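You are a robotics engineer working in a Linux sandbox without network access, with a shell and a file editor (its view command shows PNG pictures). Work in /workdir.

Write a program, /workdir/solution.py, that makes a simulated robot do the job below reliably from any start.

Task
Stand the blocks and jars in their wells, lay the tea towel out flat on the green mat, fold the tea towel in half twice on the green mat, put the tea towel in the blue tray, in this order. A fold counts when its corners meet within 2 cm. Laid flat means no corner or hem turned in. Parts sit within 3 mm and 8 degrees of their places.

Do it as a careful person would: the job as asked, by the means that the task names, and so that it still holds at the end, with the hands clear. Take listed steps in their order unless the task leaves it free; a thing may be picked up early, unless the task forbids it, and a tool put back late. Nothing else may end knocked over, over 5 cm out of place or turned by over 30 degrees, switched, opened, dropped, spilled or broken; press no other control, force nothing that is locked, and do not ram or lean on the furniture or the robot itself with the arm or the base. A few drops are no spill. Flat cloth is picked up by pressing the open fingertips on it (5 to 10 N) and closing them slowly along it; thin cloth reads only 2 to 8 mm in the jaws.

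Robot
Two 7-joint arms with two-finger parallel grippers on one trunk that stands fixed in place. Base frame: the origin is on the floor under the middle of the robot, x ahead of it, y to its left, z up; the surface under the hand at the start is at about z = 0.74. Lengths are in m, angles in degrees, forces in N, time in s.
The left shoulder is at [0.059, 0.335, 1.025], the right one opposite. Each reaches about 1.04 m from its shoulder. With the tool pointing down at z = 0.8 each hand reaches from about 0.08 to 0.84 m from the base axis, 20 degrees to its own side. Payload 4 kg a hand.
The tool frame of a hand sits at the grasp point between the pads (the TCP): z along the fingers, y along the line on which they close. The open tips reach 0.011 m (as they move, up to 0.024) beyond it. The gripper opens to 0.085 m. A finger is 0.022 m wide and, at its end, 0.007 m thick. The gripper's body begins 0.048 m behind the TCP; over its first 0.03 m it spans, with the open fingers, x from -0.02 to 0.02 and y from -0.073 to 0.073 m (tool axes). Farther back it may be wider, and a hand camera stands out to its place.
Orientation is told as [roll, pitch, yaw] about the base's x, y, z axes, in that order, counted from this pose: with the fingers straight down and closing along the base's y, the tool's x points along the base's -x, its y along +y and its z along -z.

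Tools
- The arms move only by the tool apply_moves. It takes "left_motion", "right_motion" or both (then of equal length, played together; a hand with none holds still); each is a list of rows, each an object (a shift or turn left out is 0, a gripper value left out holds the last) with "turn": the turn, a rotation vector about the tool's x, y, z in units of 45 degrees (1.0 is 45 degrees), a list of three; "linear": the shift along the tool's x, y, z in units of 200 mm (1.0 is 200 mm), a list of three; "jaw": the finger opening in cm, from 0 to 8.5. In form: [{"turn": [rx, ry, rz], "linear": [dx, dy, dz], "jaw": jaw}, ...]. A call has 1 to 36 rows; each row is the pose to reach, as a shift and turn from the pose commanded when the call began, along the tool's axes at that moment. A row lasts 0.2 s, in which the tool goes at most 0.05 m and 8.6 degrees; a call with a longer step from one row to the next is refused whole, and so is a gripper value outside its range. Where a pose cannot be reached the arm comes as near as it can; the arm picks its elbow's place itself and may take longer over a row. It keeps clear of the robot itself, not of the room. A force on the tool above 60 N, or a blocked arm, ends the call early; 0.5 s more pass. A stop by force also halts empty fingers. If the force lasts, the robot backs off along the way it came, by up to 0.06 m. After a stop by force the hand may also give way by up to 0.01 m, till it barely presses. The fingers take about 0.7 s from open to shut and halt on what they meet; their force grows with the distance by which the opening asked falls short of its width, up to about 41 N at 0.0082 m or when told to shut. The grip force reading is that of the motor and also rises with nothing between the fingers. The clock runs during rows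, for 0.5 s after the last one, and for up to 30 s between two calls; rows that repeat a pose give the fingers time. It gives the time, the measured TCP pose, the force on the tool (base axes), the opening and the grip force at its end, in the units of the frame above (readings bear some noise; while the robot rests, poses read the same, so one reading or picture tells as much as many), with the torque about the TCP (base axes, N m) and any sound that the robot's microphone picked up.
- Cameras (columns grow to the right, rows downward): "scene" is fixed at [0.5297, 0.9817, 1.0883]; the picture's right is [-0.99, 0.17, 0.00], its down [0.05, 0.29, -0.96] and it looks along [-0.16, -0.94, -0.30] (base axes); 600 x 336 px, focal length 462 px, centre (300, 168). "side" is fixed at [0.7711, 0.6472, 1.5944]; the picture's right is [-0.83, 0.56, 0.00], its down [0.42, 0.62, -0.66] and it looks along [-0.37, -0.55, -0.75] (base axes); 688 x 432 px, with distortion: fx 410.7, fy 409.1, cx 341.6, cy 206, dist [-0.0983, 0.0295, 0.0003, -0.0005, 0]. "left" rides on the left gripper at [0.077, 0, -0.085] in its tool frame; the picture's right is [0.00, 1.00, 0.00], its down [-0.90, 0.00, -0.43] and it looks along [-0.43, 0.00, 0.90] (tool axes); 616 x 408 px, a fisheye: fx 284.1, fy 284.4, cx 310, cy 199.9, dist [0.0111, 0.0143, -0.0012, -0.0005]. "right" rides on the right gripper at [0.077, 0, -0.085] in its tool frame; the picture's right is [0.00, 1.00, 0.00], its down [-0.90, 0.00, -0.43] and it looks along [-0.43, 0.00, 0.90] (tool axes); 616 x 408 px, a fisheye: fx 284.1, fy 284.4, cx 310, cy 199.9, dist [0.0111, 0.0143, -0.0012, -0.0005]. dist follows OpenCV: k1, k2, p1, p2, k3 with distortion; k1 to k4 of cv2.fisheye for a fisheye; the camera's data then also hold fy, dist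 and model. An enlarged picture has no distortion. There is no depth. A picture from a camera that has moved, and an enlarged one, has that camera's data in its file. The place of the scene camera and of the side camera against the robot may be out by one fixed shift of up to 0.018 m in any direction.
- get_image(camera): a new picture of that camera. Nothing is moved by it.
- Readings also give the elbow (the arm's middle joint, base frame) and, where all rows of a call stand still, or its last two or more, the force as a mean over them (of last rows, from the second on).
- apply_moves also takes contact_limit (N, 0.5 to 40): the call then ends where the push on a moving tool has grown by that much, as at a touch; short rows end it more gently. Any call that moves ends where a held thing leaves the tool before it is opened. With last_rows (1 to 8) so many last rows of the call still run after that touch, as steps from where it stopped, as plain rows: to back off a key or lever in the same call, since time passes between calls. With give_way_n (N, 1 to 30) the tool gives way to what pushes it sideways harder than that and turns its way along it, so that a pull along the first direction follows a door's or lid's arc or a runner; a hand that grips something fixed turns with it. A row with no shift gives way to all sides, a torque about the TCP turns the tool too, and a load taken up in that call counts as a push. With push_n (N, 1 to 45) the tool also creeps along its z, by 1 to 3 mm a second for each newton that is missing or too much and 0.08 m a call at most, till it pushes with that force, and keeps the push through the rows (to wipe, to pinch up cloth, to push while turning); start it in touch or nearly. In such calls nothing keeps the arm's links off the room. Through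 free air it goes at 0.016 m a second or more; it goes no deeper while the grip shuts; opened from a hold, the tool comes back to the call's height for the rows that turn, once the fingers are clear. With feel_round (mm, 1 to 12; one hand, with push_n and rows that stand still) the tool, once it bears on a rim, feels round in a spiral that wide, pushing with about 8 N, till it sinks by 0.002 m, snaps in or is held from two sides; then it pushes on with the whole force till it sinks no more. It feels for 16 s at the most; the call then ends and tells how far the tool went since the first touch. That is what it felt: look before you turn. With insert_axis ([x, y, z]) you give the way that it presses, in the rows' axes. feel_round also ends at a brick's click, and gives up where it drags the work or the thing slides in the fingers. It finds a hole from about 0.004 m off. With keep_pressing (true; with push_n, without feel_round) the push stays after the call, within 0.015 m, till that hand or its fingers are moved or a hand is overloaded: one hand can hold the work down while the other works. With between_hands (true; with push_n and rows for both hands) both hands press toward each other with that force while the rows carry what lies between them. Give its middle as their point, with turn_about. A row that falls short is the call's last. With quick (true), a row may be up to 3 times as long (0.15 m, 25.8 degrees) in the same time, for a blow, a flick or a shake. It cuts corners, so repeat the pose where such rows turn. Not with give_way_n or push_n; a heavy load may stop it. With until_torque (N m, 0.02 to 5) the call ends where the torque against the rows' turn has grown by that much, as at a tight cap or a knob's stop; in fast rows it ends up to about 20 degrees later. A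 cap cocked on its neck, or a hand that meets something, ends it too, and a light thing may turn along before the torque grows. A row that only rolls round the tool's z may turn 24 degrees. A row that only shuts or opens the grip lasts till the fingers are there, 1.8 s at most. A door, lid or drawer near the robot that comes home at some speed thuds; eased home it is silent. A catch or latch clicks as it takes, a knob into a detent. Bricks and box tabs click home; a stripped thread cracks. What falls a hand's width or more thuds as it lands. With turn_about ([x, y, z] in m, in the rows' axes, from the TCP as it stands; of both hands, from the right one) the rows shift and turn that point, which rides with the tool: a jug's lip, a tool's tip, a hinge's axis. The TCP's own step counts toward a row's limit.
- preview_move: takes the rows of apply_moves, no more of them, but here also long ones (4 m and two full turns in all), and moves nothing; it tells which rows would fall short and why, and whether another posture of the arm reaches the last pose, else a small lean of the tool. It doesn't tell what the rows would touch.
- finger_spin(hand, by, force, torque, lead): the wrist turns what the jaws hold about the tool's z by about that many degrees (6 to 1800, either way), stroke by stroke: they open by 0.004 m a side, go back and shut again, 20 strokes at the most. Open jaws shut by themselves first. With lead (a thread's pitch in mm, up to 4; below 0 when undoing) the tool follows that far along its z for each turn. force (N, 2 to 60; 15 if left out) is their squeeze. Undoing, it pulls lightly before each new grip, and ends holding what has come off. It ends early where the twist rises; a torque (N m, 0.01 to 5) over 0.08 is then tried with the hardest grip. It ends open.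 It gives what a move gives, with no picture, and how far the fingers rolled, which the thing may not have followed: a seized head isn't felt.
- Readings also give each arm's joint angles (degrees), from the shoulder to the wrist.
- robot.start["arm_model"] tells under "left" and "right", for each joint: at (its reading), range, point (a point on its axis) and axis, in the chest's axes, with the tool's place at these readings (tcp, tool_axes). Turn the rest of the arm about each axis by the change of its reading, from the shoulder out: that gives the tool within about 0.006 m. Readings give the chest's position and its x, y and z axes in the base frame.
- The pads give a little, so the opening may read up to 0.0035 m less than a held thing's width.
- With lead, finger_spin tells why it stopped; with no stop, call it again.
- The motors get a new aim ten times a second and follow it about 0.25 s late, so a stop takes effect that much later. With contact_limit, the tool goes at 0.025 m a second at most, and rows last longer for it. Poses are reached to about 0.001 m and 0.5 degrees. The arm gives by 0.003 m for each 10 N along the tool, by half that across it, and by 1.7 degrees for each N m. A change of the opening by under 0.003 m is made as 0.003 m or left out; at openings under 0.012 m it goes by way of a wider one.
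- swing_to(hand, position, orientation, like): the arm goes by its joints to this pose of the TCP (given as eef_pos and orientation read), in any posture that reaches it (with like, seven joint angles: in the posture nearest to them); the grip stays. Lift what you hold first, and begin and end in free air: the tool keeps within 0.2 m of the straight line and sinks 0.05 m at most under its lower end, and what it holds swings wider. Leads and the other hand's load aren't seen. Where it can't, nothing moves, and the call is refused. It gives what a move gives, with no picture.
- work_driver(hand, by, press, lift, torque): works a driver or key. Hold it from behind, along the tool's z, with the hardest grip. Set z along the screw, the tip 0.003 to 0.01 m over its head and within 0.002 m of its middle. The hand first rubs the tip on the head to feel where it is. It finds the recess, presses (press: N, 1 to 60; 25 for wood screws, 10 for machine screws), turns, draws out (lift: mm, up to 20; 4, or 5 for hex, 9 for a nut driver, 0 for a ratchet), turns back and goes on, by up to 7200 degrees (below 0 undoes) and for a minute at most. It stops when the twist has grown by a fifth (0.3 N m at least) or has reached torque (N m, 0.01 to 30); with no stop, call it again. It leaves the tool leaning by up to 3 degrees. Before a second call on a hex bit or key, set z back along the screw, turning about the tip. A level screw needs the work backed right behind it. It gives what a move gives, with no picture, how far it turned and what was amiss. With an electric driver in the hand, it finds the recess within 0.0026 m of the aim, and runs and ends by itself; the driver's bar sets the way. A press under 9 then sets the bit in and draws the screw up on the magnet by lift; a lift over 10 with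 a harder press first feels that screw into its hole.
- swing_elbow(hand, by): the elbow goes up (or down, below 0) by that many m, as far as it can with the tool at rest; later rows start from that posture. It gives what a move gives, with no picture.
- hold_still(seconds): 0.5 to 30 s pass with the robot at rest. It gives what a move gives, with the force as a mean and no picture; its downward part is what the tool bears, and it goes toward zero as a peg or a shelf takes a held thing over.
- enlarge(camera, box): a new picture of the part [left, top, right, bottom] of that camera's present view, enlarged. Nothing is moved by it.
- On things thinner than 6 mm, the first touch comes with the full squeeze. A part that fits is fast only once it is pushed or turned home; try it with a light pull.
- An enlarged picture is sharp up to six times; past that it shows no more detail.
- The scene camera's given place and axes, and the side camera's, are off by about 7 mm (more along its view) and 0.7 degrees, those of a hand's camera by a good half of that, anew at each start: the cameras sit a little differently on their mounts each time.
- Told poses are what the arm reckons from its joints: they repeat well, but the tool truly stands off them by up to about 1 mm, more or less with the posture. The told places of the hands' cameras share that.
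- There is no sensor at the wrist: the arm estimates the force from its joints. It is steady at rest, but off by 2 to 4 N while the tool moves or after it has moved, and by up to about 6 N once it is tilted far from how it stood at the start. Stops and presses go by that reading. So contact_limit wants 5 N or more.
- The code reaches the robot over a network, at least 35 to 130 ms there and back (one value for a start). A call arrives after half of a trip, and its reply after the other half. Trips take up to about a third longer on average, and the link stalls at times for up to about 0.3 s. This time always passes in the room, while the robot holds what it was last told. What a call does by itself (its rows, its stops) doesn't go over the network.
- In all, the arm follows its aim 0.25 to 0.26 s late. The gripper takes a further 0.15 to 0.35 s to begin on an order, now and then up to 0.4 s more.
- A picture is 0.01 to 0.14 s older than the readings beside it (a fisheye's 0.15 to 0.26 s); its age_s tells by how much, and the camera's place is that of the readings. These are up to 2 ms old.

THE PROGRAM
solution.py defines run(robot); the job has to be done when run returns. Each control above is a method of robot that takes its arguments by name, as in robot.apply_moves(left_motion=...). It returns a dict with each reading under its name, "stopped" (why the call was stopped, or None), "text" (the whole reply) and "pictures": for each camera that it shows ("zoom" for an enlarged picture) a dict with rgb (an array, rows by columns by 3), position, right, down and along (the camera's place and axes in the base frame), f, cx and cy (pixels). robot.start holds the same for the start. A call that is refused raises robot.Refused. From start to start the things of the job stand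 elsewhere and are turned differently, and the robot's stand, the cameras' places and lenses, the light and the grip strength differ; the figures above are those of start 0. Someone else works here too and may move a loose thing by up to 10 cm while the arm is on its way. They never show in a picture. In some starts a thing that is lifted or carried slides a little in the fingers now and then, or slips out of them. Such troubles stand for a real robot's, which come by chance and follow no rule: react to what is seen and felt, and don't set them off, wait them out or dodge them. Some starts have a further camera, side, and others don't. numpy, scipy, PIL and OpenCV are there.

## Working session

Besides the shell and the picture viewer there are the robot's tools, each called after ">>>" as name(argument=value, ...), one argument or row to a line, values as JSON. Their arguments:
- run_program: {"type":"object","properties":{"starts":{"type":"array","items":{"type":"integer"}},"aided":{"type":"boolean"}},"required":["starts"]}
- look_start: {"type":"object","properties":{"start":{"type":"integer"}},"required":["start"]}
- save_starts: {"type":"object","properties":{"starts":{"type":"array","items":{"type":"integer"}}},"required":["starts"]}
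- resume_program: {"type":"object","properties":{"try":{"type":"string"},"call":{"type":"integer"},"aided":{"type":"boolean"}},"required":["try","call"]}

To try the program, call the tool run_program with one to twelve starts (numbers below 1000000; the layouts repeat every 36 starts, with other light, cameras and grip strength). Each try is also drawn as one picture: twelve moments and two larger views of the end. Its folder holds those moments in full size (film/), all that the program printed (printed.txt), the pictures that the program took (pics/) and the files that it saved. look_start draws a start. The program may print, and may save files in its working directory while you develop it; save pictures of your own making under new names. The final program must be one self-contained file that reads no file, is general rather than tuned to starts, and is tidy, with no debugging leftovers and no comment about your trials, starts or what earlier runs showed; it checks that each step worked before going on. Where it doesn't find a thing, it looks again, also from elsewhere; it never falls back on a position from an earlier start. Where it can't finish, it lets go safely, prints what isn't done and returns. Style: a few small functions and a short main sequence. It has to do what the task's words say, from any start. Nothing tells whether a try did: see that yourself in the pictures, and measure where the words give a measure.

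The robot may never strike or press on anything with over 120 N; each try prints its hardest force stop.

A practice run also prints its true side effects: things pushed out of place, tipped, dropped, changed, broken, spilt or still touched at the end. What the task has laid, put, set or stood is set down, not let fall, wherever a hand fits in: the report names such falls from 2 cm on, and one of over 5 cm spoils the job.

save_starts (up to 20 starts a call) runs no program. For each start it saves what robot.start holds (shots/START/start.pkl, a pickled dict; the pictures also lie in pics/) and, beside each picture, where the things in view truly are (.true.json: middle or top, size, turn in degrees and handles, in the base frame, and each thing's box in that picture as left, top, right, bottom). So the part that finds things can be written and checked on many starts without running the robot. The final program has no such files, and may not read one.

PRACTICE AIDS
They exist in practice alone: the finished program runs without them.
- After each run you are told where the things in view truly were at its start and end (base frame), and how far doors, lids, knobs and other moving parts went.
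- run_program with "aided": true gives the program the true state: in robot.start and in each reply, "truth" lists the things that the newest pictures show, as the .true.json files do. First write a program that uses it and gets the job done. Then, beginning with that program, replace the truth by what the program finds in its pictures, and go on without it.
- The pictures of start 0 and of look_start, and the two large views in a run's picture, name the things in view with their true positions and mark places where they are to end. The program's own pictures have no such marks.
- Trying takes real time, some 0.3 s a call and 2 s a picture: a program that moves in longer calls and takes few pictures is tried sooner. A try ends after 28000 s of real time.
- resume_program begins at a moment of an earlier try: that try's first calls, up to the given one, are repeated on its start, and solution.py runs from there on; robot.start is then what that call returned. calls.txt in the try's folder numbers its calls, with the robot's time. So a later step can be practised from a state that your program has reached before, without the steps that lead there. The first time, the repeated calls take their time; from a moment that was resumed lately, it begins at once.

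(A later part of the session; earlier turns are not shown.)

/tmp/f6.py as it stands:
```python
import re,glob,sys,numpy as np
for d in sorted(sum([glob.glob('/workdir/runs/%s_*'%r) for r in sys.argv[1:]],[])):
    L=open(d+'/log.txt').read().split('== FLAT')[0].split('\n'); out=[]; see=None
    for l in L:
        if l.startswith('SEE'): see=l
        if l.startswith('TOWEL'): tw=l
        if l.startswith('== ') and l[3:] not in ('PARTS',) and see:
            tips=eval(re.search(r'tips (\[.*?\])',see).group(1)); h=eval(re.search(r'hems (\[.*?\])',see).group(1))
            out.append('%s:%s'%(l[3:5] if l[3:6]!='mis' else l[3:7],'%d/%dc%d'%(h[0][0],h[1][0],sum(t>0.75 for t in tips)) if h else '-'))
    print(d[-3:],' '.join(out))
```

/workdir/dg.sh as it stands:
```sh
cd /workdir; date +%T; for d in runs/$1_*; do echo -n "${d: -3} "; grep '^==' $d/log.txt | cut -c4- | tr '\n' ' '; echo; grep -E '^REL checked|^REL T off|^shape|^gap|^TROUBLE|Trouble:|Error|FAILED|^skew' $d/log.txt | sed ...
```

>>> run_program(
  starts=[249,255,261,264,253,259,274,226,248,251,245,242],
  aided=true,
)

```text
start 249: the program ran to its end; ended at 508 s after 281 calls; force stops 0; side effects: none; picture: runs/086_start249/film.png
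truly, at the start (base frame, m): round printing block middle [0.483, 0.288, 0.765], turned 69.0 degrees; square printing block middle [0.385, 0.481, 0.769], turned -114.0 degrees; oblong printing block middle [0.473, 0.395, 0.769], turned -82.0 degrees; three-sided printing block middle [0.376, 0.308, 0.769], turned -167.0 degrees; six-sided printing block middle [0.463, 0.457, 0.769], turned -78.0 degrees; ink jar middle [0.418, 0.395, 0.77], turned -90.0 degrees; ink jar middle [0.365, 0.395, 0.77], turned -90.0 degrees; tea towel middle [0.469, 0.108, 0.762], its own corners [[0.491, -0.036, 0.741], [0.529, 0.124, 0.741], [0.395, 0.206, 0.741], [0.418, 0.057, 0.742]], 22% lying open; green mat top [0.503, 0.02, 0.74], turned -90.0 degrees; linen tray top [0.423, -0.388, 0.744], turned -91.0 degrees; printing set board middle [0.513, 0.395, 0.748], turned -90.0 degrees; printing block holder middle [0.598, 0.395, 0.758], turned -90.0 degrees
truly, at the end (base frame, m): round printing block middle [0.483, 0.288, 0.765], turned 69.0 degrees; square printing block middle [0.385, 0.481, 0.769], turned -114.0 degrees; oblong printing block middle [0.473, 0.395, 0.769], turned -82.0 degrees; three-sided printing block middle [0.376, 0.308, 0.769], turned -167.0 degrees; six-sided printing block middle [0.463, 0.457, 0.769], turned -78.0 degrees; ink jar middle [0.418, 0.395, 0.77], turned -90.0 degrees; ink jar middle [0.365, 0.395, 0.77], turned -90.0 degrees; tea towel middle [0.425, -0.403, 0.75], its own corners [[0.351, -0.308, 0.758], [0.351, -0.295, 0.758], [0.35, -0.295, 0.747], [0.366, -0.279, 0.747]], 24% lying open; green mat top [0.503, 0.02, 0.74], turned -90.0 degrees; linen tray top [0.422, -0.395, 0.744], turned -90.0 degrees; printing set board middle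 [0.513, 0.395, 0.748], turned -90.0 degrees; blue tray middle [0.422, -0.395, 0.755], turned -90.0 degrees; printing block holder middle [0.598, 0.395, 0.758], turned -90.0 degrees

start 255: the program ran to its end; ended at 365 s after 173 calls; force stops 0; side effects: none; picture: runs/086_start255/film.png
truly, at the start (base frame, m): round printing block middle [0.373, 0.353, 0.769], turned 171.0 degrees; square printing block middle [0.318, 0.538, 0.769], turned -166.0 degrees; oblong printing block middle [0.373, 0.445, 0.769], turned -82.0 degrees; three-sided printing block middle [0.282, 0.392, 0.769], turned -40.0 degrees; six-sided printing block middle [0.386, 0.538, 0.769], turned -64.0 degrees; ink jar middle [0.318, 0.445, 0.77], turned -90.0 degrees; ink jar middle [0.265, 0.445, 0.77], turned -90.0 degrees; tea towel middle [0.449, 0.057, 0.759], its own corners [[0.467, -0.078, 0.741], [0.512, 0.065, 0.741], [0.387, 0.152, 0.741], [0.38, -0.001, 0.743]], 26% lying open; green mat top [0.403, 0.07, 0.74], turned -90.0 degrees; linen tray top [0.343, -0.33, 0.744], turned -87.0 degrees; printing block holder middle [0.498, 0.445, 0.758], turned -90.0 degrees; printing set board middle [0.413, 0.445, 0.748], turned -90.0 degrees; blue tray middle [0.343, -0.33, 0.755], turned -87.0 degrees
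truly, at the end (base frame, m): round printing block middle [0.373, 0.353, 0.769], turned 171.0 degrees; square printing block middle [0.318, 0.538, 0.769], turned -166.0 degrees; oblong printing block middle [0.373, 0.445, 0.769], turned -82.0 degrees; three-sided printing block middle [0.282, 0.392, 0.769], turned -40.0 degrees; six-sided printing block middle [0.386, 0.538, 0.769], turned -64.0 degrees; ink jar middle [0.318, 0.445, 0.77], turned -90.0 degrees; ink jar middle [0.265, 0.445, 0.77], turned -90.0 degrees; tea towel middle [0.394, 0.065, 0.741], its own corners [[0.549, -0.166, 0.741], [0.557, 0.288, 0.742], [0.241, 0.296, 0.741], [0.247, -0.144, 0.741]], 99% lying open; green mat top [0.403, 0.07, 0.74], turned -90.0 degrees; linen tray top [0.343, -0.33, 0.744], turned -87.0 degrees; printing block holder middle [0.498, 0.445, 0.758], turned -90.0 degrees; printing set board middle [0.413, 0.445, 0.748], turned -90.0 degrees; blue tray middle [0.343, -0.33, 0.755], turned -87.0 degrees

start 261: the program ran to its end; ended at 482 s after 232 calls; force stops 0; side effects: none; picture: runs/086_start261/film.png
truly, at the start (base frame, m): round printing block middle [0.367, 0.415, 0.769], turned -134.0 degrees; square printing block middle [0.257, 0.543, 0.769], turned 34.0 degrees; oblong printing block middle [0.373, 0.495, 0.769], turned -82.0 degrees; three-sided printing block middle [0.246, 0.429, 0.769], turned -151.0 degrees; six-sided printing block middle [0.368, 0.584, 0.769], turned -163.0 degrees; ink jar middle [0.318, 0.495, 0.77], turned -90.0 degrees; ink jar middle [0.309, 0.589, 0.77], turned -3.0 degrees; tea towel middle [0.448, 0.142, 0.758], its own corners [[0.452, -0.008, 0.741], [0.509, 0.158, 0.741],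 [0.403, 0.249, 0.741], [0.387, 0.127, 0.743]], 27% lying open; green mat top [0.403, 0.12, 0.74], turned -90.0 degrees; linen tray top [0.344, -0.227, 0.744], turned -91.0 degrees; printing block holder middle [0.498, 0.495, 0.758], turned -90.0 degrees; printing set board middle [0.413, 0.495, 0.748], turned -90.0 degrees; blue tray middle [0.344, -0.227, 0.755], turned -91.0 degrees
truly, at the end (base frame, m): round printing block middle [0.367, 0.415, 0.769], turned -135.0 degrees; square printing block middle [0.257, 0.543, 0.769], turned 34.0 degrees; oblong printing block middle [0.373, 0.495, 0.769], turned -82.0 degrees; three-sided printing block middle [0.246, 0.429, 0.769], turned -151.0 degrees; six-sided printing block middle [0.368, 0.584, 0.769], turned -163.0 degrees; ink jar middle [0.318, 0.495, 0.77], turned -90.0 degrees; ink jar middle [0.309, 0.589, 0.77], turned -3.0 degrees; tea towel middle [0.332, 0.146, 0.745], its own corners [[0.476, 0.017, 0.741], [0.267, 0.369, 0.751], [0.496, 0.28, 0.741], [0.256, -0.08, 0.741]], 56% lying open; green mat top [0.403, 0.12, 0.74], turned -90.0 degrees; linen tray top [0.345, -0.234, 0.744], turned -90.0 degrees; printing block holder middle [0.498, 0.495, 0.758], turned -90.0 degrees; printing set board middle [0.413, 0.495, 0.748], turned -90.0 degrees; blue tray middle [0.345, -0.234, 0.755], turned -90.0 degrees; purple t-shirt middle [0.41, -0.78, 0.762], its own corners (two of the hem, then the upper outer ends) [[0.359, -0.803, 0.743], [0.414, -0.774, 0.742], [0.442, -0.842, 0.741], [0.366, -0.665, 0.741]], the middle of its top edge [0.455, -0.745, 0.742], 22% lying open
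Trying again: the arm did not arrive (stopped in row 3 (right hand): the held thing left the tool; the commanded pose is now the measured one).
Trying again: the arm did not arrive (fell short).

start 264: the program ran to its end; ended at 420 s after 239 calls; force stops 0; side effects: none; picture: runs/086_start264/film.png
truly, at the start (base frame, m): round printing block middle [0.418, 0.435, 0.769], turned -90.0 degrees; square printing block middle [0.274, 0.587, 0.764], turned 61.0 degrees; oblong printing block middle [0.437, 0.497, 0.769], turned -61.0 degrees; three-sided printing block middle [0.324, 0.418, 0.769], turned 106.0 degrees; six-sided printing block middle [0.405, 0.603, 0.765], turned 132.0 degrees; ink jar middle [0.368, 0.495, 0.77], turned -90.0 degrees; ink jar middle [0.315, 0.495, 0.77], turned -90.0 degrees; tea towel middle [0.504, 0.149, 0.762], its own corners [[0.54, 0.007, 0.741], [0.554, 0.171, 0.741], [0.4, 0.222, 0.741], [0.529, 0.178, 0.821]], 21% lying open; green mat top [0.453, 0.12, 0.74], turned -90.0 degrees; linen tray top [0.382, -0.324, 0.744], turned -91.0 degrees; printing set board middle [0.463, 0.495, 0.748], turned -90.0 degrees; printing block holder middle [0.548, 0.495, 0.758], turned -90.0 degrees; blue tray middle [0.382, -0.324, 0.755], turned -91.0 degrees
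truly, at the end (base frame, m): round printing block middle [0.418, 0.435, 0.769], turned -90.0 degrees; square printing block middle [0.274, 0.587, 0.764], turned 61.0 degrees; oblong printing block middle [0.437, 0.497, 0.769], turned -61.0 degrees; three-sided printing block middle [0.324, 0.418, 0.769], turned 106.0 degrees; six-sided printing block middle [0.405, 0.603, 0.765], turned 132.0 degrees; ink jar middle [0.368, 0.495, 0.77], turned -90.0 degrees; ink jar middle [0.315, 0.495, 0.77], turned -90.0 degrees; tea towel middle [0.365, -0.327, 0.749], its own corners [[0.275, -0.251, 0.778], [0.275, -0.253, 0.776], [0.279, -0.238, 0.763], [0.301, -0.198, 0.746]], 27% lying open; green mat top [0.453, 0.12, 0.74], turned -90.0 degrees; linen tray top [0.382, -0.328, 0.744], turned -91.0 degrees; printing set board middle [0.463, 0.495, 0.748], turned -90.0 degrees; printing block holder middle [0.548, 0.495, 0.758], turned -90.0 degrees; blue tray middle [0.382, -0.328, 0.755], turned -91.0 degrees; purple t-shirt middle [0.46, -0.78, 0.762], its own corners (two of the hem, then the upper outer ends) [[0.409, -0.803, 0.743], [0.464, -0.774, 0.742], [0.492, -0.842, 0.741], [0.416, -0.665, 0.741]], the middle of its top edge [0.505, -0.745, 0.742], 22% lying open

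start 253: the program ran to its end; ended at 565 s after 326 calls; force stops 0; side effects: tea towel is still touched; picture: runs/086_start253/film.png
truly, at the start (base frame, m): round printing block middle [0.368, 0.435, 0.769], turned -90.0 degrees; square printing block middle [0.224, 0.579, 0.764], turned 111.0 degrees; oblong printing block middle [0.315, 0.454, 0.769], turned -106.0 degrees; three-sided printing block middle [0.251, 0.422, 0.769], turned 173.0 degrees; six-sided printing block middle [0.335, 0.606, 0.764], turned -56.0 degrees; ink jar middle [0.349, 0.543, 0.77], turned -133.0 degrees; ink jar middle [0.272, 0.51, 0.77], turned 5.0 degrees; tea towel middle [0.428, 0.127, 0.759], its own corners [[0.486, -0.002, 0.741], [0.491, 0.15, 0.742], [0.338, 0.188, 0.741], [0.368, 0.06, 0.745]], 25% lying open; green mat top [0.403, 0.12, 0.74], turned -90.0 degrees; linen tray top [0.331, -0.222, 0.744], turned -93.0 degrees; printing block holder middle [0.498, 0.495, 0.758], turned -90.0 degrees; printing set board middle [0.413, 0.495, 0.748], turned -90.0 degrees; blue tray middle [0.331, -0.222, 0.755], turned -93.0 degrees
truly, at the end (base frame, m): round printing block middle [0.368, 0.435, 0.769], turned -90.0 degrees; square printing block middle [0.224, 0.579, 0.764], turned 111.0 degrees; oblong printing block middle [0.315, 0.454, 0.769], turned -106.0 degrees; three-sided printing block middle [0.251, 0.422, 0.769], turned 173.0 degrees; six-sided printing block middle [0.335, 0.606, 0.764], turned -56.0 degrees; ink jar middle [0.349, 0.543, 0.77], turned -133.0 degrees; ink jar middle [0.272, 0.51, 0.77], turned 5.0 degrees; tea towel middle [0.316, -0.448, 0.763], its own corners [[0.25, -0.407, 0.747], [0.26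, -0.386, 0.753], [0.367, -0.303, 0.741], [0.358, -0.312, 0.747]], 21% lying open; green mat top [0.403, 0.12, 0.74], turned -90.0 degrees; linen tray top [0.317, -0.496, 0.744], turned -95.0 degrees; blue tray middle [0.317, -0.496, 0.755], turned -95.0 degrees; printing block holder middle [0.498, 0.495, 0.758], turned -90.0 degrees; printing set board middle [0.413, 0.495, 0.748], turned -90.0 degrees; purple t-shirt middle [0.41, -0.78, 0.762], its own corners (two of the hem, then the upper outer ends) [[0.359, -0.803, 0.743], [0.414, -0.774, 0.742], [0.442, -0.842, 0.741], [0.366, -0.665, 0.741]], the middle of its top edge [0.455, -0.745, 0.742], 22% lying open

start 259: the program ran to its end; ended at 429 s after 242 calls; force stops 0; side effects: none; picture: runs/086_start259/film.png
truly, at the start (base frame, m): round printing block middle [0.457, 0.418, 0.769], turned -142.0 degrees; square printing block middle [0.378, 0.557, 0.769], turned -70.0 degrees; oblong printing block middle [0.473, 0.495, 0.769], turned -82.0 degrees; three-sided printing block middle [0.396, 0.446, 0.769], turned 175.0 degrees; six-sided printing block middle [0.463, 0.557, 0.769], turned -78.0 degrees; ink jar middle [0.362, 0.375, 0.752], turned 0.0 degrees; ink jar middle [0.391, 0.494, 0.77], turned -126.0 degrees; tea towel middle [0.542, 0.165, 0.76], its own corners [[0.561, 0.021, 0.741], [0.602, 0.187, 0.741], [0.487, 0.256, 0.741], [0.476, 0.145, 0.741]], 26% lying open; green mat top [0.503, 0.12, 0.74], turned -90.0 degrees; linen tray top [0.436, -0.308, 0.744], turned -90.0 degrees; printing set board middle [0.513, 0.495, 0.748], turned -90.0 degrees; printing block holder middle [0.598, 0.495, 0.758], turned -90.0 degrees; blue tray middle [0.436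, -0.308, 0.755], turned -90.0 degrees
truly, at the end (base frame, m): round printing block middle [0.457, 0.419, 0.769], turned -142.0 degrees; square printing block middle [0.378, 0.558, 0.769], turned -70.0 degrees; oblong printing block middle [0.473, 0.496, 0.769], turned -82.0 degrees; three-sided printing block middle [0.396, 0.448, 0.769], turned 174.0 degrees; six-sided printing block middle [0.463, 0.558, 0.769], turned -78.0 degrees; ink jar middle [0.311, 0.381, 0.752], turned 180.0 degrees; ink jar middle [0.391, 0.495, 0.77], turned -126.0 degrees; tea towel middle [0.43, -0.331, 0.749], its own corners [[0.34, -0.263, 0.753], [0.34, -0.24, 0.756], [0.348, -0.218, 0.748], [0.363, -0.21, 0.747]], 26% lying open; green mat top [0.503, 0.12, 0.74], turned -90.0 degrees; linen tray top [0.44, -0.33, 0.744], turned -88.0 degrees; blue tray middle [0.44, -0.33, 0.755], turned -88.0 degrees; printing set board middle [0.513, 0.496, 0.748], turned -90.0 degrees; printing block holder middle [0.598, 0.495, 0.758], turned -90.0 degrees; purple t-shirt middle [0.51, -0.78, 0.762], its own corners (two of the hem, then the upper outer ends) [[0.459, -0.803, 0.743], [0.514, -0.774, 0.742], [0.542, -0.842, 0.741], [0.466, -0.665, 0.741]], the middle of its top edge [0.555, -0.745, 0.742], 22% lying open

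start 274: the program ran to its end; ended at 374 s after 165 calls; force stops 0; side effects: none; picture: runs/086_start274/film.png
truly, at the start (base frame, m): round printing block middle [0.568, 0.335, 0.769], turned -90.0 degrees; square printing block middle [0.516, 0.38, 0.769], turned -60.0 degrees; oblong printing block middle [0.573, 0.395, 0.769], turned -82.0 degrees; three-sided printing block middle [0.449, 0.316, 0.769], turned 36.0 degrees; six-sided printing block middle [0.584, 0.504, 0.765], turned -136.0 degrees; ink jar middle [0.572, 0.436, 0.77], turned 118.0 degrees; ink jar middle [0.465, 0.395, 0.77], turned -90.0 degrees; tea towel middle [0.67, 0.123, 0.76], its own corners [[0.652, -0.009, 0.741], [0.728, 0.104, 0.742], [0.623, 0.228, 0.741], [0.599, 0.097, 0.741]], 24% lying open; green mat top [0.603, 0.02, 0.74], turned -90.0 degrees; linen tray top [0.535, -0.434, 0.744], turned -86.0 degrees; printing set board middle [0.613, 0.395, 0.748], turned -90.0 degrees; printing block holder middle [0.698, 0.395, 0.758], turned -90.0 degrees
truly, at the end (base frame, m): round printing block middle [0.568, 0.335, 0.769], turned -90.0 degrees; square printing block middle [0.516, 0.38, 0.769], turned -60.0 degrees; oblong printing block middle [0.573, 0.395, 0.769], turned -82.0 degrees; three-sided printing block middle [0.449, 0.316, 0.769], turned 36.0 degrees; six-sided printing block middle [0.584, 0.504, 0.765], turned -136.0 degrees; ink jar middle [0.572, 0.436, 0.77], turned 118.0 degrees; ink jar middle [0.465, 0.395, 0.77], turned -90.0 degrees; tea towel middle [0.612, 0.009, 0.742], its own corners [[0.769, -0.209, 0.741], [0.769, 0.235, 0.742], [0.451, 0.232, 0.744], [0.48, -0.172, 0.741]], 96% lying open; green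 mat top [0.603, 0.02, 0.74], turned -90.0 degrees; linen tray top [0.535, -0.434, 0.744], turned -86.0 degrees; blue tray middle [0.535, -0.434, 0.755], turned -86.0 degrees; printing set board middle [0.613, 0.395, 0.748], turned -90.0 degrees; printing block holder middle [0.698, 0.395, 0.758], turned -90.0 degrees

start 226: the program ran to its end; ended at 443 s after 250 calls; force stops 0; side effects: none; picture: runs/086_start226/film.png
truly, at the start (base frame, m): round printing block middle [0.496, 0.375, 0.769], turned -91.0 degrees; square printing block middle [0.391, 0.532, 0.769], turned -111.0 degrees; oblong printing block middle [0.523, 0.445, 0.769], turned -82.0 degrees; three-sided printing block middle [0.44, 0.389, 0.769], turned 54.0 degrees; six-sided printing block middle [0.482, 0.554, 0.765], turned -87.0 degrees; ink jar middle [0.545, 0.507, 0.77], turned 98.0 degrees; ink jar middle [0.395, 0.442, 0.77], turned -15.0 degrees; tea towel middle [0.529, 0.127, 0.761], its own corners [[0.584, -0.001, 0.741], [0.591, 0.135, 0.742], [0.438, 0.196, 0.741], [0.463, 0.069, 0.741]], 25% lying open; green mat top [0.553, 0.07, 0.74], turned -90.0 degrees; linen tray top [0.491, -0.356, 0.744], turned -94.0 degrees; printing set board middle [0.563, 0.445, 0.748], turned -90.0 degrees; blue tray middle [0.491, -0.356, 0.755], turned -94.0 degrees; printing block holder middle [0.648, 0.445, 0.758], turned -90.0 degrees
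truly, at the end (base frame, m): round printing block middle [0.496, 0.375, 0.769], turned -91.0 degrees; square printing block middle [0.391, 0.532, 0.769], turned -111.0 degrees; oblong printing block middle [0.523, 0.445, 0.769], turned -82.0 degrees; three-sided printing block middle [0.44, 0.389, 0.769], turned 54.0 degrees; six-sided printing block middle [0.482, 0.554, 0.765], turned -87.0 degrees; ink jar middle [0.545, 0.507, 0.77], turned 98.0 degrees; ink jar middle [0.395, 0.442, 0.77], turned -15.0 degrees; tea towel middle [0.481, -0.36, 0.749], its own corners [[0.413, -0.252, 0.754], [0.401, -0.252, 0.751], [0.404, -0.253, 0.749], [0.414, -0.252, 0.745]], 25% lying open; green mat top [0.553, 0.07, 0.74], turned -90.0 degrees; linen tray top [0.491, -0.356, 0.744], turned -94.0 degrees; printing set board middle [0.563, 0.445, 0.748], turned -90.0 degrees; blue tray middle [0.491, -0.356, 0.755], turned -94.0 degrees; printing block holder middle [0.648, 0.445, 0.758], turned -90.0 degrees

start 248: the program ran to its end; ended at 444 s after 244 calls; force stops 0; side effects: none; picture: runs/086_start248/film.png
truly, at the start (base frame, m): round printing block middle [0.468, 0.435, 0.769], turned -90.0 degrees; square printing block middle [0.341, 0.568, 0.769], turned 105.0 degrees; oblong printing block middle [0.42, 0.576, 0.769], turned -180.0 degrees; three-sided printing block middle [0.405, 0.429, 0.769], turned -29.0 degrees; six-sided printing block middle [0.463, 0.557, 0.769], turned -78.0 degrees; ink jar middle [0.45, 0.495, 0.77], turned 154.0 degrees; ink jar middle [0.316, 0.496, 0.752], turned 93.0 degrees; tea towel middle [0.513, 0.132, 0.759], its own corners [[0.535, -0.007, 0.741], [0.578, 0.121, 0.741],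 [0.445, 0.214, 0.741], [0.431, 0.088, 0.743]], 27% lying open; green mat top [0.503, 0.12, 0.74], turned -90.0 degrees; linen tray top [0.439, -0.227, 0.744], turned -87.0 degrees; printing set board middle [0.513, 0.495, 0.748], turned -90.0 degrees; printing block holder middle [0.598, 0.495, 0.758], turned -90.0 degrees; blue tray middle [0.439, -0.227, 0.755], turned -87.0 degrees
truly, at the end (base frame, m): round printing block middle [0.468, 0.435, 0.769], turned -90.0 degrees; square printing block middle [0.341, 0.568, 0.769], turned 105.0 degrees; oblong printing block middle [0.42, 0.576, 0.769], turned -180.0 degrees; three-sided printing block middle [0.405, 0.429, 0.769], turned -29.0 degrees; six-sided printing block middle [0.463, 0.557, 0.769], turned -78.0 degrees; ink jar middle [0.45, 0.495, 0.77], turned 154.0 degrees; ink jar middle [0.316, 0.496, 0.752], turned 93.0 degrees; tea towel middle [0.436, -0.216, 0.749], its own corners [[0.356, -0.129, 0.755], [0.351, -0.115, 0.753], [0.356, -0.113, 0.751], [0.372, -0.103, 0.759]], 25% lying open; green mat top [0.503, 0.12, 0.74], turned -90.0 degrees; linen tray top [0.441, -0.235, 0.744], turned -86.0 degrees; printing set board middle [0.513, 0.495, 0.748], turned -90.0 degrees; printing block holder middle [0.598, 0.495, 0.758], turned -90.0 degrees; blue tray middle [0.441, -0.235, 0.755], turned -86.0 degrees; purple t-shirt middle [0.51, -0.78, 0.762], its own corners (two of the hem, then the upper outer ends) [[0.459, -0.803, 0.743], [0.514, -0.774, 0.742], [0.542, -0.842, 0.741], [0.466, -0.665, 0.741]], the middle of its top edge [0.555, -0.745, 0.742], 22% lying open

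start 251: the program ran to its end; ended at 422 s after 239 calls; force stops 0; side effects: none; picture: runs/086_start251/film.png
truly, at the start (base frame, m): round printing block middle [0.368, 0.385, 0.769], turned -90.0 degrees; square printing block middle [0.254, 0.523, 0.769], turned 44.0 degrees; oblong printing block middle [0.373, 0.445, 0.769], turned -82.0 degrees; three-sided printing block middle [0.26, 0.367, 0.769], turned -54.0 degrees; six-sided printing block middle [0.346, 0.531, 0.769], turned -37.0 degrees; ink jar middle [0.318, 0.445, 0.77], turned -90.0 degrees; ink jar middle [0.265, 0.445, 0.77], turned -90.0 degrees; tea towel middle [0.393, 0.086, 0.759], its own corners [[0.43, -0.038, 0.741], [0.459, 0.116, 0.741], [0.321, 0.171, 0.741], [0.36, -0.006, 0.744]], 27% lying open; green mat top [0.403, 0.07, 0.74], turned -90.0 degrees; linen tray top [0.337, -0.287, 0.744], turned -92.0 degrees; printing set board middle [0.413, 0.445, 0.748], turned -90.0 degrees; printing block holder middle [0.498, 0.445, 0.758], turned -90.0 degrees
truly, at the end (base frame, m): round printing block middle [0.368, 0.385, 0.769], turned -90.0 degrees; square printing block middle [0.254, 0.523, 0.769], turned 44.0 degrees; oblong printing block middle [0.373, 0.445, 0.769], turned -82.0 degrees; three-sided printing block middle [0.259, 0.37, 0.769], turned -53.0 degrees; six-sided printing block middle [0.346, 0.531, 0.769], turned -37.0 degrees; ink jar middle [0.318, 0.445, 0.77], turned -90.0 degrees; ink jar middle [0.265, 0.445, 0.77], turned -90.0 degrees; tea towel middle [0.335, -0.308, 0.751], its own corners [[0.264, -0.213, 0.752], [0.259, -0.199, 0.749], [0.262, -0.199, 0.748], [0.273, -0.192, 0.745]], 24% lying open; green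 mat top [0.403, 0.07, 0.74], turned -90.0 degrees; linen tray top [0.337, -0.302, 0.744], turned -91.0 degrees; printing block holder middle [0.498, 0.445, 0.758], turned -90.0 degrees; printing set board middle [0.413, 0.445, 0.748], turned -90.0 degrees; blue tray middle [0.337, -0.302, 0.755], turned -91.0 degrees

start 245: the program ran to its end; ended at 509 s after 290 calls; force stops 0; side effects: none; picture: runs/086_start245/film.png
truly, at the start (base frame, m): round printing block middle [0.518, 0.435, 0.769], turned -90.0 degrees; square printing block middle [0.376, 0.544, 0.765], turned -20.0 degrees; oblong printing block middle [0.513, 0.543, 0.769], turned 30.0 degrees; three-sided printing block middle [0.425, 0.404, 0.769], turned -152.0 degrees; six-sided printing block middle [0.459, 0.547, 0.769], turned 63.0 degrees; ink jar middle [0.43, 0.626, 0.752], turned -1.0 degrees; ink jar middle [0.415, 0.495, 0.77], turned -90.0 degrees; tea towel middle [0.61, 0.122, 0.761], its own corners [[0.632, -0.011, 0.741], [0.678, 0.135, 0.741], [0.537, 0.196, 0.741], [0.602, 0.039, 0.784]], 25% lying open; green mat top [0.553, 0.12, 0.74], turned -90.0 degrees; linen tray top [0.479, -0.332, 0.744], turned -90.0 degrees; printing set board middle [0.563, 0.495, 0.748], turned -90.0 degrees; printing block holder middle [0.648, 0.495, 0.758], turned -90.0 degrees
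truly, at the end (base frame, m): round printing block middle [0.518, 0.435, 0.769], turned -90.0 degrees; square printing block middle [0.376, 0.544, 0.765], turned -20.0 degrees; oblong printing block middle [0.513, 0.543, 0.769], turned 30.0 degrees; three-sided printing block middle [0.425, 0.404, 0.769], turned -152.0 degrees; six-sided printing block middle [0.459, 0.547, 0.769], turned 63.0 degrees; ink jar middle [0.43, 0.626, 0.752], turned -1.0 degrees; ink jar middle [0.415, 0.495, 0.77], turned -90.0 degrees; tea towel middle [0.478, -0.329, 0.748], its own corners [[0.41, -0.232, 0.753], [0.405, -0.215, 0.75], [0.41, -0.213, 0.747], [0.418, -0.209, 0.745]], 26% lying open; green mat top [0.553, 0.12, 0.74], turned -90.0 degrees; linen tray top [0.479, -0.332, 0.744], turned -90.0 degrees; printing set board middle [0.563, 0.495, 0.748], turned -90.0 degrees; printing block holder middle [0.648, 0.495, 0.758], turned -90.0 degrees; blue tray middle [0.479, -0.332, 0.755], turned -90.0 degrees

start 242: the program ran to its end; ended at 515 s after 277 calls; force stops 0; side effects: none; picture: runs/086_start242/film.png
truly, at the start (base frame, m): round printing block middle [0.524, 0.454, 0.769], turned -62.0 degrees; square printing block middle [0.396, 0.605, 0.769], turned -177.0 degrees; oblong printing block middle [0.381, 0.454, 0.767], turned -59.0 degrees; three-sided printing block middle [0.457, 0.456, 0.769], turned -119.0 degrees; six-sided printing block middle [0.513, 0.607, 0.769], turned -78.0 degrees; ink jar middle [0.468, 0.545, 0.77], turned -90.0 degrees; ink jar middle [0.352, 0.519, 0.752], turned 86.0 degrees; tea towel middle [0.62, 0.198, 0.761], its own corners [[0.67, 0.061, 0.741], [0.679, 0.222, 0.741], [0.539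, 0.269, 0.741], [0.627, 0.149, 0.796]], 23% lying open; green mat top [0.553, 0.17, 0.74], turned -90.0 degrees; linen tray top [0.484, -0.229, 0.744], turned -86.0 degrees; printing set board middle [0.563, 0.545, 0.748], turned -90.0 degrees; printing block holder middle [0.648, 0.545, 0.758], turned -90.0 degrees; blue tray middle [0.484, -0.229, 0.755], turned -86.0 degrees
truly, at the end (base frame, m): round printing block middle [0.524, 0.454, 0.769], turned -62.0 degrees; square printing block middle [0.396, 0.605, 0.769], turned -177.0 degrees; oblong printing block middle [0.381, 0.454, 0.767], turned -59.0 degrees; three-sided printing block middle [0.457, 0.456, 0.769], turned -119.0 degrees; six-sided printing block middle [0.513, 0.607, 0.769], turned -78.0 degrees; ink jar middle [0.468, 0.545, 0.77], turned -90.0 degrees; ink jar middle [0.352, 0.519, 0.752], turned 86.0 degrees; tea towel middle [0.484, -0.25, 0.75], its own corners [[0.405, -0.155, 0.756], [0.401, -0.145, 0.757], [0.401, -0.145, 0.749], [0.407, -0.146, 0.745]], 25% lying open; green mat top [0.553, 0.17, 0.74], turned -90.0 degrees; linen tray top [0.486, -0.243, 0.744], turned -85.0 degrees; printing set board middle [0.563, 0.545, 0.748], turned -90.0 degrees; printing block holder middle [0.648, 0.545, 0.758], turned -90.0 degrees; blue tray middle [0.486, -0.243, 0.755], turned -85.0 degrees
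Trying again: the right hand has no cloth.
```

```bash
cd /workdir; for s in 249 264 253 259 226 248 251 245 242; do f=runs/086_start$s/log.txt; echo "--- $s $(grep '^==' $f | cut -c4- | tr '\n' ' ')"; grep -E '^REL (checked|T pinched|T rim|T off)|^END|^chew|^TROUBLE|^behind' $f | sed -e 's/^REL //' -e 's/ w [0-9. ]*$//' -e 's/spread/s/' -e 's/^behind/b/' | awk '/^(END|chew|b )/{printf "%s; ",$0;next}{print}' | cut -c1-190 | tail -n +2; grep '^TRAY' $f | cut -c6-24 | tr '\n' ' '; grep '^tray shift' $f | cut -c11- | tr '\n' ' '; echo; done; python3 /tmp/f6.py 086 | grep -E '^(255|261|274)'
```

```text
--- 249 PARTS pull lay lay slide slide FLAT FOLD1 FOLD2 DONE 
b left 77 0 0.0068; b right 77 0 0.0052; checked [[6 -1 13] [-2 3 12] [-4 1 2] [0 -2 0]] at [340, 99] s 16
chew ['right'] [10.0] [8.4]; END 0.012 0.056 8.4; T pinched [[3 -6 13] [0 4 13] [-3 2 2] [0 0 0]] at [341, 110] s 15
END 0.0 0.076 6.0; T pinched [[2 -8 12] [0 4 13] [-3 3 2] [1 0 0]] at [343, 118] s 16
END 0.02 0.044 3.6; T pinched [[0 -11 12] [1 5 13] [-2 4 2] [2 1 0]] at [345, 70] s 18
T rim [[2 -10 13] [0 4 13] [-4 3 2] [2 2 0]] at [342, -95] s 18
T off [[-4 -14 17] [-4 -1 17] [-4 -1 6] [12 15 6]] at [354, -294] s 34
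[0.4218, -0.3892] - [0.4214, -0.3891] - [0.4204, -0.3952] 0  [1.0, 0.0]  [0.0, -1.0] 
--- 264 PARTS pull slide FLAT FOLD1 FOLD2 
b left 77 0 0.0032; b right 77 0 0.0044; checked [[5 0 6] [-7 1 2] [-4 1 1] [5 -3 0]] at [317, 96] s 13
END 0.012 0.056 8.4; T pinched [[5 0 6] [-7 1 2] [-4 1 1] [5 -3 0]] at [317, 96] s 13
END 0.0 0.076 7.6; T pinched [[5 1 6] [-7 1 2] [-4 1 1] [5 -3 0]] at [317, 93] s 13
END 0.02 0.044 6.3; T pinched [[5 1 6] [-7 1 2] [-4 1 1] [5 -3 0]] at [314, 87] s 13
T rim [[4 0 5] [-7 -2 2] [-3 2 2] [6 0 0]] at [288, -32] s 13
T off [[-8 -16 37] [-8 -18 35] [-4 -3 22] [18 37 5]] at [282, -235] s 68
TROUBLE the towel does not lie folded in the tray
[0.3804, -0.3234] - [0.3813, -0.3233] - [0.3804, -0.3274] -  [-1.0, -1.0]  [0.0, 0.0] 
--- 253 PARTS pull slide FLAT FOLD1 FOLD2 
chew ['left'] [11.7] [10.5]; chew ['left'] [10.5] [10.5]; b left 77 0 0.0105; b right 77 0 0.0059; checked [[156 -6 5] [155 0 5] [-161 4 2] [-151 1 0]] at [428, 179] s 317
chew ['left'] [11.7] [11.3]; chew ['left'] [11.3] [11.3]; b left 77 0 0.0113; b right 77 0 0.007; checked [[158 -7 3] [154 -1 3] [-161 6 2] [-151 2 0]] at [430, 179] s 319
b left 77 0 0.0035; b right 77 0 0.0059; checked [[6 0 8] [-5 0 13] [-5 2 2] [4 -2 0]] at [271, 182] s 16
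END 0.0 0.076 8.6; T pinched [[6 0 8] [-5 0 12] [-5 1 2] [4 -2 0]] at [271, 185] s 15
END 0.02 0.044 6.2; T pinched [[5 -1 8] [-5 1 13] [-5 2 2] [4 -1 0]] at [270, 165] s 16
END 0.012 0.056 4.3; T pinched [[-6 -19 10] [-4 0 14] [0 12 2] [10 8 0]] at [262, 156] s 32
T rim [[-32 -65 9] [-32 -46 13] [29 59 2] [36 51 0]] at [282, 65] s 138
[0.3277, -0.2227] - [0.3294, -0.2218] -  [2.0, -23.0]  [0.0, -1.0]  [-10.0, -131.0]  [-6.0, -98.0]  [-1.0, -21.0] 
--- 259 PARTS pull slide FLAT FOLD1 FOLD2 
b left 77 0 0.0039; b right 77 0 0.0101; checked [[5 1 8] [-5 3 14] [-3 1 3] [2 -5 1]] at [339, 97] s 17
END 0.0 0.076 8.6; T pinched [[4 1 8] [-4 3 14] [-3 1 3] [2 -4 1]] at [338, 106] s 16
END 0.02 0.044 3.1; T pinched [[-6 -21 11] [-1 7 14] [2 10 3] [6 4 1]] at [347, 80] s 33
END 0.012 0.056 8.2; T pinched [[-6 -20 11] [-5 1 13] [3 12 3] [7 6 1]] at [349, 87] s 34
T rim [[-1 -22 11] [-5 -2 13] [1 14 3] [6 10 1]] at [345, -52] s 38
T off [[-8 -30 12] [-8 -7 15] [0 15 7] [15 23 6]] at [348, -233] s 58
TROUBLE the towel does not lie folded in the tray
[0.4348, -0.3066] 0 [0.4348, -0.3066] 0 [0.4386, -0.3281] 1  [3.0, -21.0]  [1.0, 0.0]  [2.0, -2.0] 
--- 226 PARTS pull slide FLAT FOLD1 FOLD2 DONE 
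b left 77 0 0.0033; b right 77 0 0.0096; checked [[0 1 13] [-10 6 7] [-6 5 5] [16 -13 0]] at [387, 92] s 33
chew ['right'] [10.8] [11.1]; chew ['right'] [11.1] [6.0]; END 0.0 0.076 6.0; T pinched [[0 1 13] [-10 6 6] [-6 5 5] [16 -13 0]] at [387, 103] s 33
chew ['right'] [11.7] [4.8]; END 0.02 0.044 4.8; T pinched [[1 0 12] [-9 7 6] [-6 6 5] [15 -13 0]] at [397, 96] s 32
END 0.012 0.056 7.2; T pinched [[1 1 12] [-10 7 6] [-7 6 4] [15 -14 0]] at [397, 93] s 33
T rim [[1 1 13] [-10 6 7] [-7 5 5] [16 -12 0]] at [414, -81] s 32
T off [[5 0 13] [-7 0 10] [-4 -1 8] [6 0 4]] at [408, -252] s 14
[0.4879, -0.3528] - [0.4883, -0.3533] - [0.488, -0.3532] -4  [0.0, 0.0]  [1.0, 0.0] 
--- 248 PARTS pull slide FLAT FOLD1 FOLD2 
chew ['left'] [10.1] [5.9]; b left 77 0 0.0032; b right 77 0 0.0046; checked [[4 2 12] [-7 0 7] [-2 1 5] [4 -4 2]] at [335, 179] s 13
END 0.02 0.044 8.4; T pinched [[4 2 12] [-7 0 7] [-2 1 5] [4 -4 2]] at [335, 179] s 13
END 0.012 0.056 6.6; T pinched [[4 0 12] [-6 0 7] [-2 2 5] [4 -3 2]] at [336, 182] s 12
END 0.0 0.076 5.3; T pinched [[1 -5 12] [-4 3 7] [-1 4 5] [5 -2 2]] at [335, 178] s 12
T rim [[2 -6 12] [-5 2 7] [-1 4 5] [5 -1 2]] at [346, 44] s 13
T off [[-3 -14 14] [-8 0 12] [-3 2 10] [13 12 18]] at [359, -115] s 31
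TROUBLE the towel does not lie folded in the tray
[0.4352, -0.2252] 2 [0.4365, -0.2254] 2 [0.4375, -0.2336] 3  [2.0, -6.0]  [1.0, -10.0] 
--- 251 PARTS pull slide FLAT FOLD1 FOLD2 
b left 77 0 0.0032; b right 77 0 0.0053; checked [[4 0 7] [-7 0 2] [-3 0 2] [5 0 0]] at [269, 114] s 12
END 0.02 0.044 7.7; T pinched [[5 0 7] [-7 -1 2] [-3 1 2] [5 -1 0]] at [268, 112] s 13
END 0.012 0.056 3.5; T pinched [[4 0 7] [-7 -1 2] [-3 1 2] [5 -1 0]] at [273, 121] s 12
END 0.0 0.076 6.3; T pinched [[5 -3 8] [-6 0 3] [-3 2 3] [5 0 0]] at [265, 102] s 12
T rim [[4 -4 10] [-7 1 3] [-3 3 3] [5 1 0]] at [270, -44] s 14
T off [[0 -12 11] [-6 2 8] [-2 2 7] [8 9 4]] at [264, -201] s 24
TROUBLE the towel does not lie folded in the tray
[0.335, -0.2852] -2 [0.3353, -0.2859] - [0.3358, -0.3005] -  [-1.0, -15.0]  [0.0, 0.0]  [2.0, -1.0] 
--- 245 PARTS pull slide slide FLAT FOLD1 FOLD2 DONE 
chew ['left'] [9.6] [8.1]; chew ['left'] [8.1] [3.6]; b left 77 0 0.0036; b right 77 0 0.006; checked [[6 3 11] [-7 0 4] [-1 2 3] [3 -4 0]] at [386, 96] s 15
END 0.02 0.044 4.8; T pinched [[5 2 11] [-6 0 4] [-1 2 3] [3 -4 0]] at [385, 96] s 13
chew ['right'] [12.0] [4.4]; END 0.012 0.056 4.4; T pinched [[5 2 11] [-6 0 4] [-1 2 3] [3 -4 0]] at [385, 93] s 13
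END 0.0 0.076 9.2; T pinched [[5 1 10] [-6 0 3] [-1 2 3] [3 -4 0]] at [380, 88] s 13
END -0.01 0.056 7.5; T pinched [[3 -8 10] [-6 2 3] [-1 6 3] [3 0 0]] at [377, 74] s 15
T rim [[3 -8 10] [-6 2 4] [-1 6 3] [3 0 0]] at [402, -42] s 15
T off [[-1 -15 12] [-6 2 9] [-1 4 6] [7 8 4]] at [411, -217] s 26
[0.4778, -0.3325] 0 [0.4776, -0.3332] 0 [0.4777, -0.3333] 0  [1.0, 1.0]  [0.0, 0.0] 
--- 242 PARTS mishap pull lay relay slide FLAT FOLD1 FOLD2 DONE 
checked [[160 -2 0] [157 7 2] [-159 4 6] [-158 -10 0]] at [540, 171] s 319
b left 77 0 0.004; b right 77 0 0.0045; checked [[5 -1 10] [-2 6 13] [-2 4 3] [-1 -10 0]] at [381, 171] s 21
END 0.02 0.044 4.8; T pinched [[5 -2 10] [-2 6 13] [-2 4 3] [-1 -10 0]] at [382, 176] s 21
END 0.012 0.056 3.5; T pinched [[4 -2 10] [-2 7 13] [-2 5 3] [-2 -9 0]] at [392, 183] s 21
END 0.0 0.076 7.2; T pinched [[1 -8 11] [0 6 12] [0 7 4] [0 -6 0]] at [395, 179] s 17
T rim [[2 -8 11] [-2 6 12] [-2 7 4] [1 -6 0]] at [387, 6] s 17
T off [[2 -7 15] [-2 3 16] [-2 3 8] [4 2 4]] at [404, -148] s 14
[0.4839, -0.2281] 3 [0.4846, -0.23] 3.8 [0.4851, -0.2434] 4  [2.0, -13.0]  [0.0, 0.0]  [1.0, 0.0] 
255 pu:12/10c3 sl:12/7c3 sl:12/7c3 re:12/8c3 sl:12/6c3 sl:12/6c3 miss:12/7c3
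261 pu:- pu:31/29c2 re:11/36c3 miss:26/29c3 mish:- mish:- pu:-
274 pu:- la:51/55c2 re:71/36c3 re:41/19c3 wi:37/16c3 sl:34/16c3 miss:35/16c3
```

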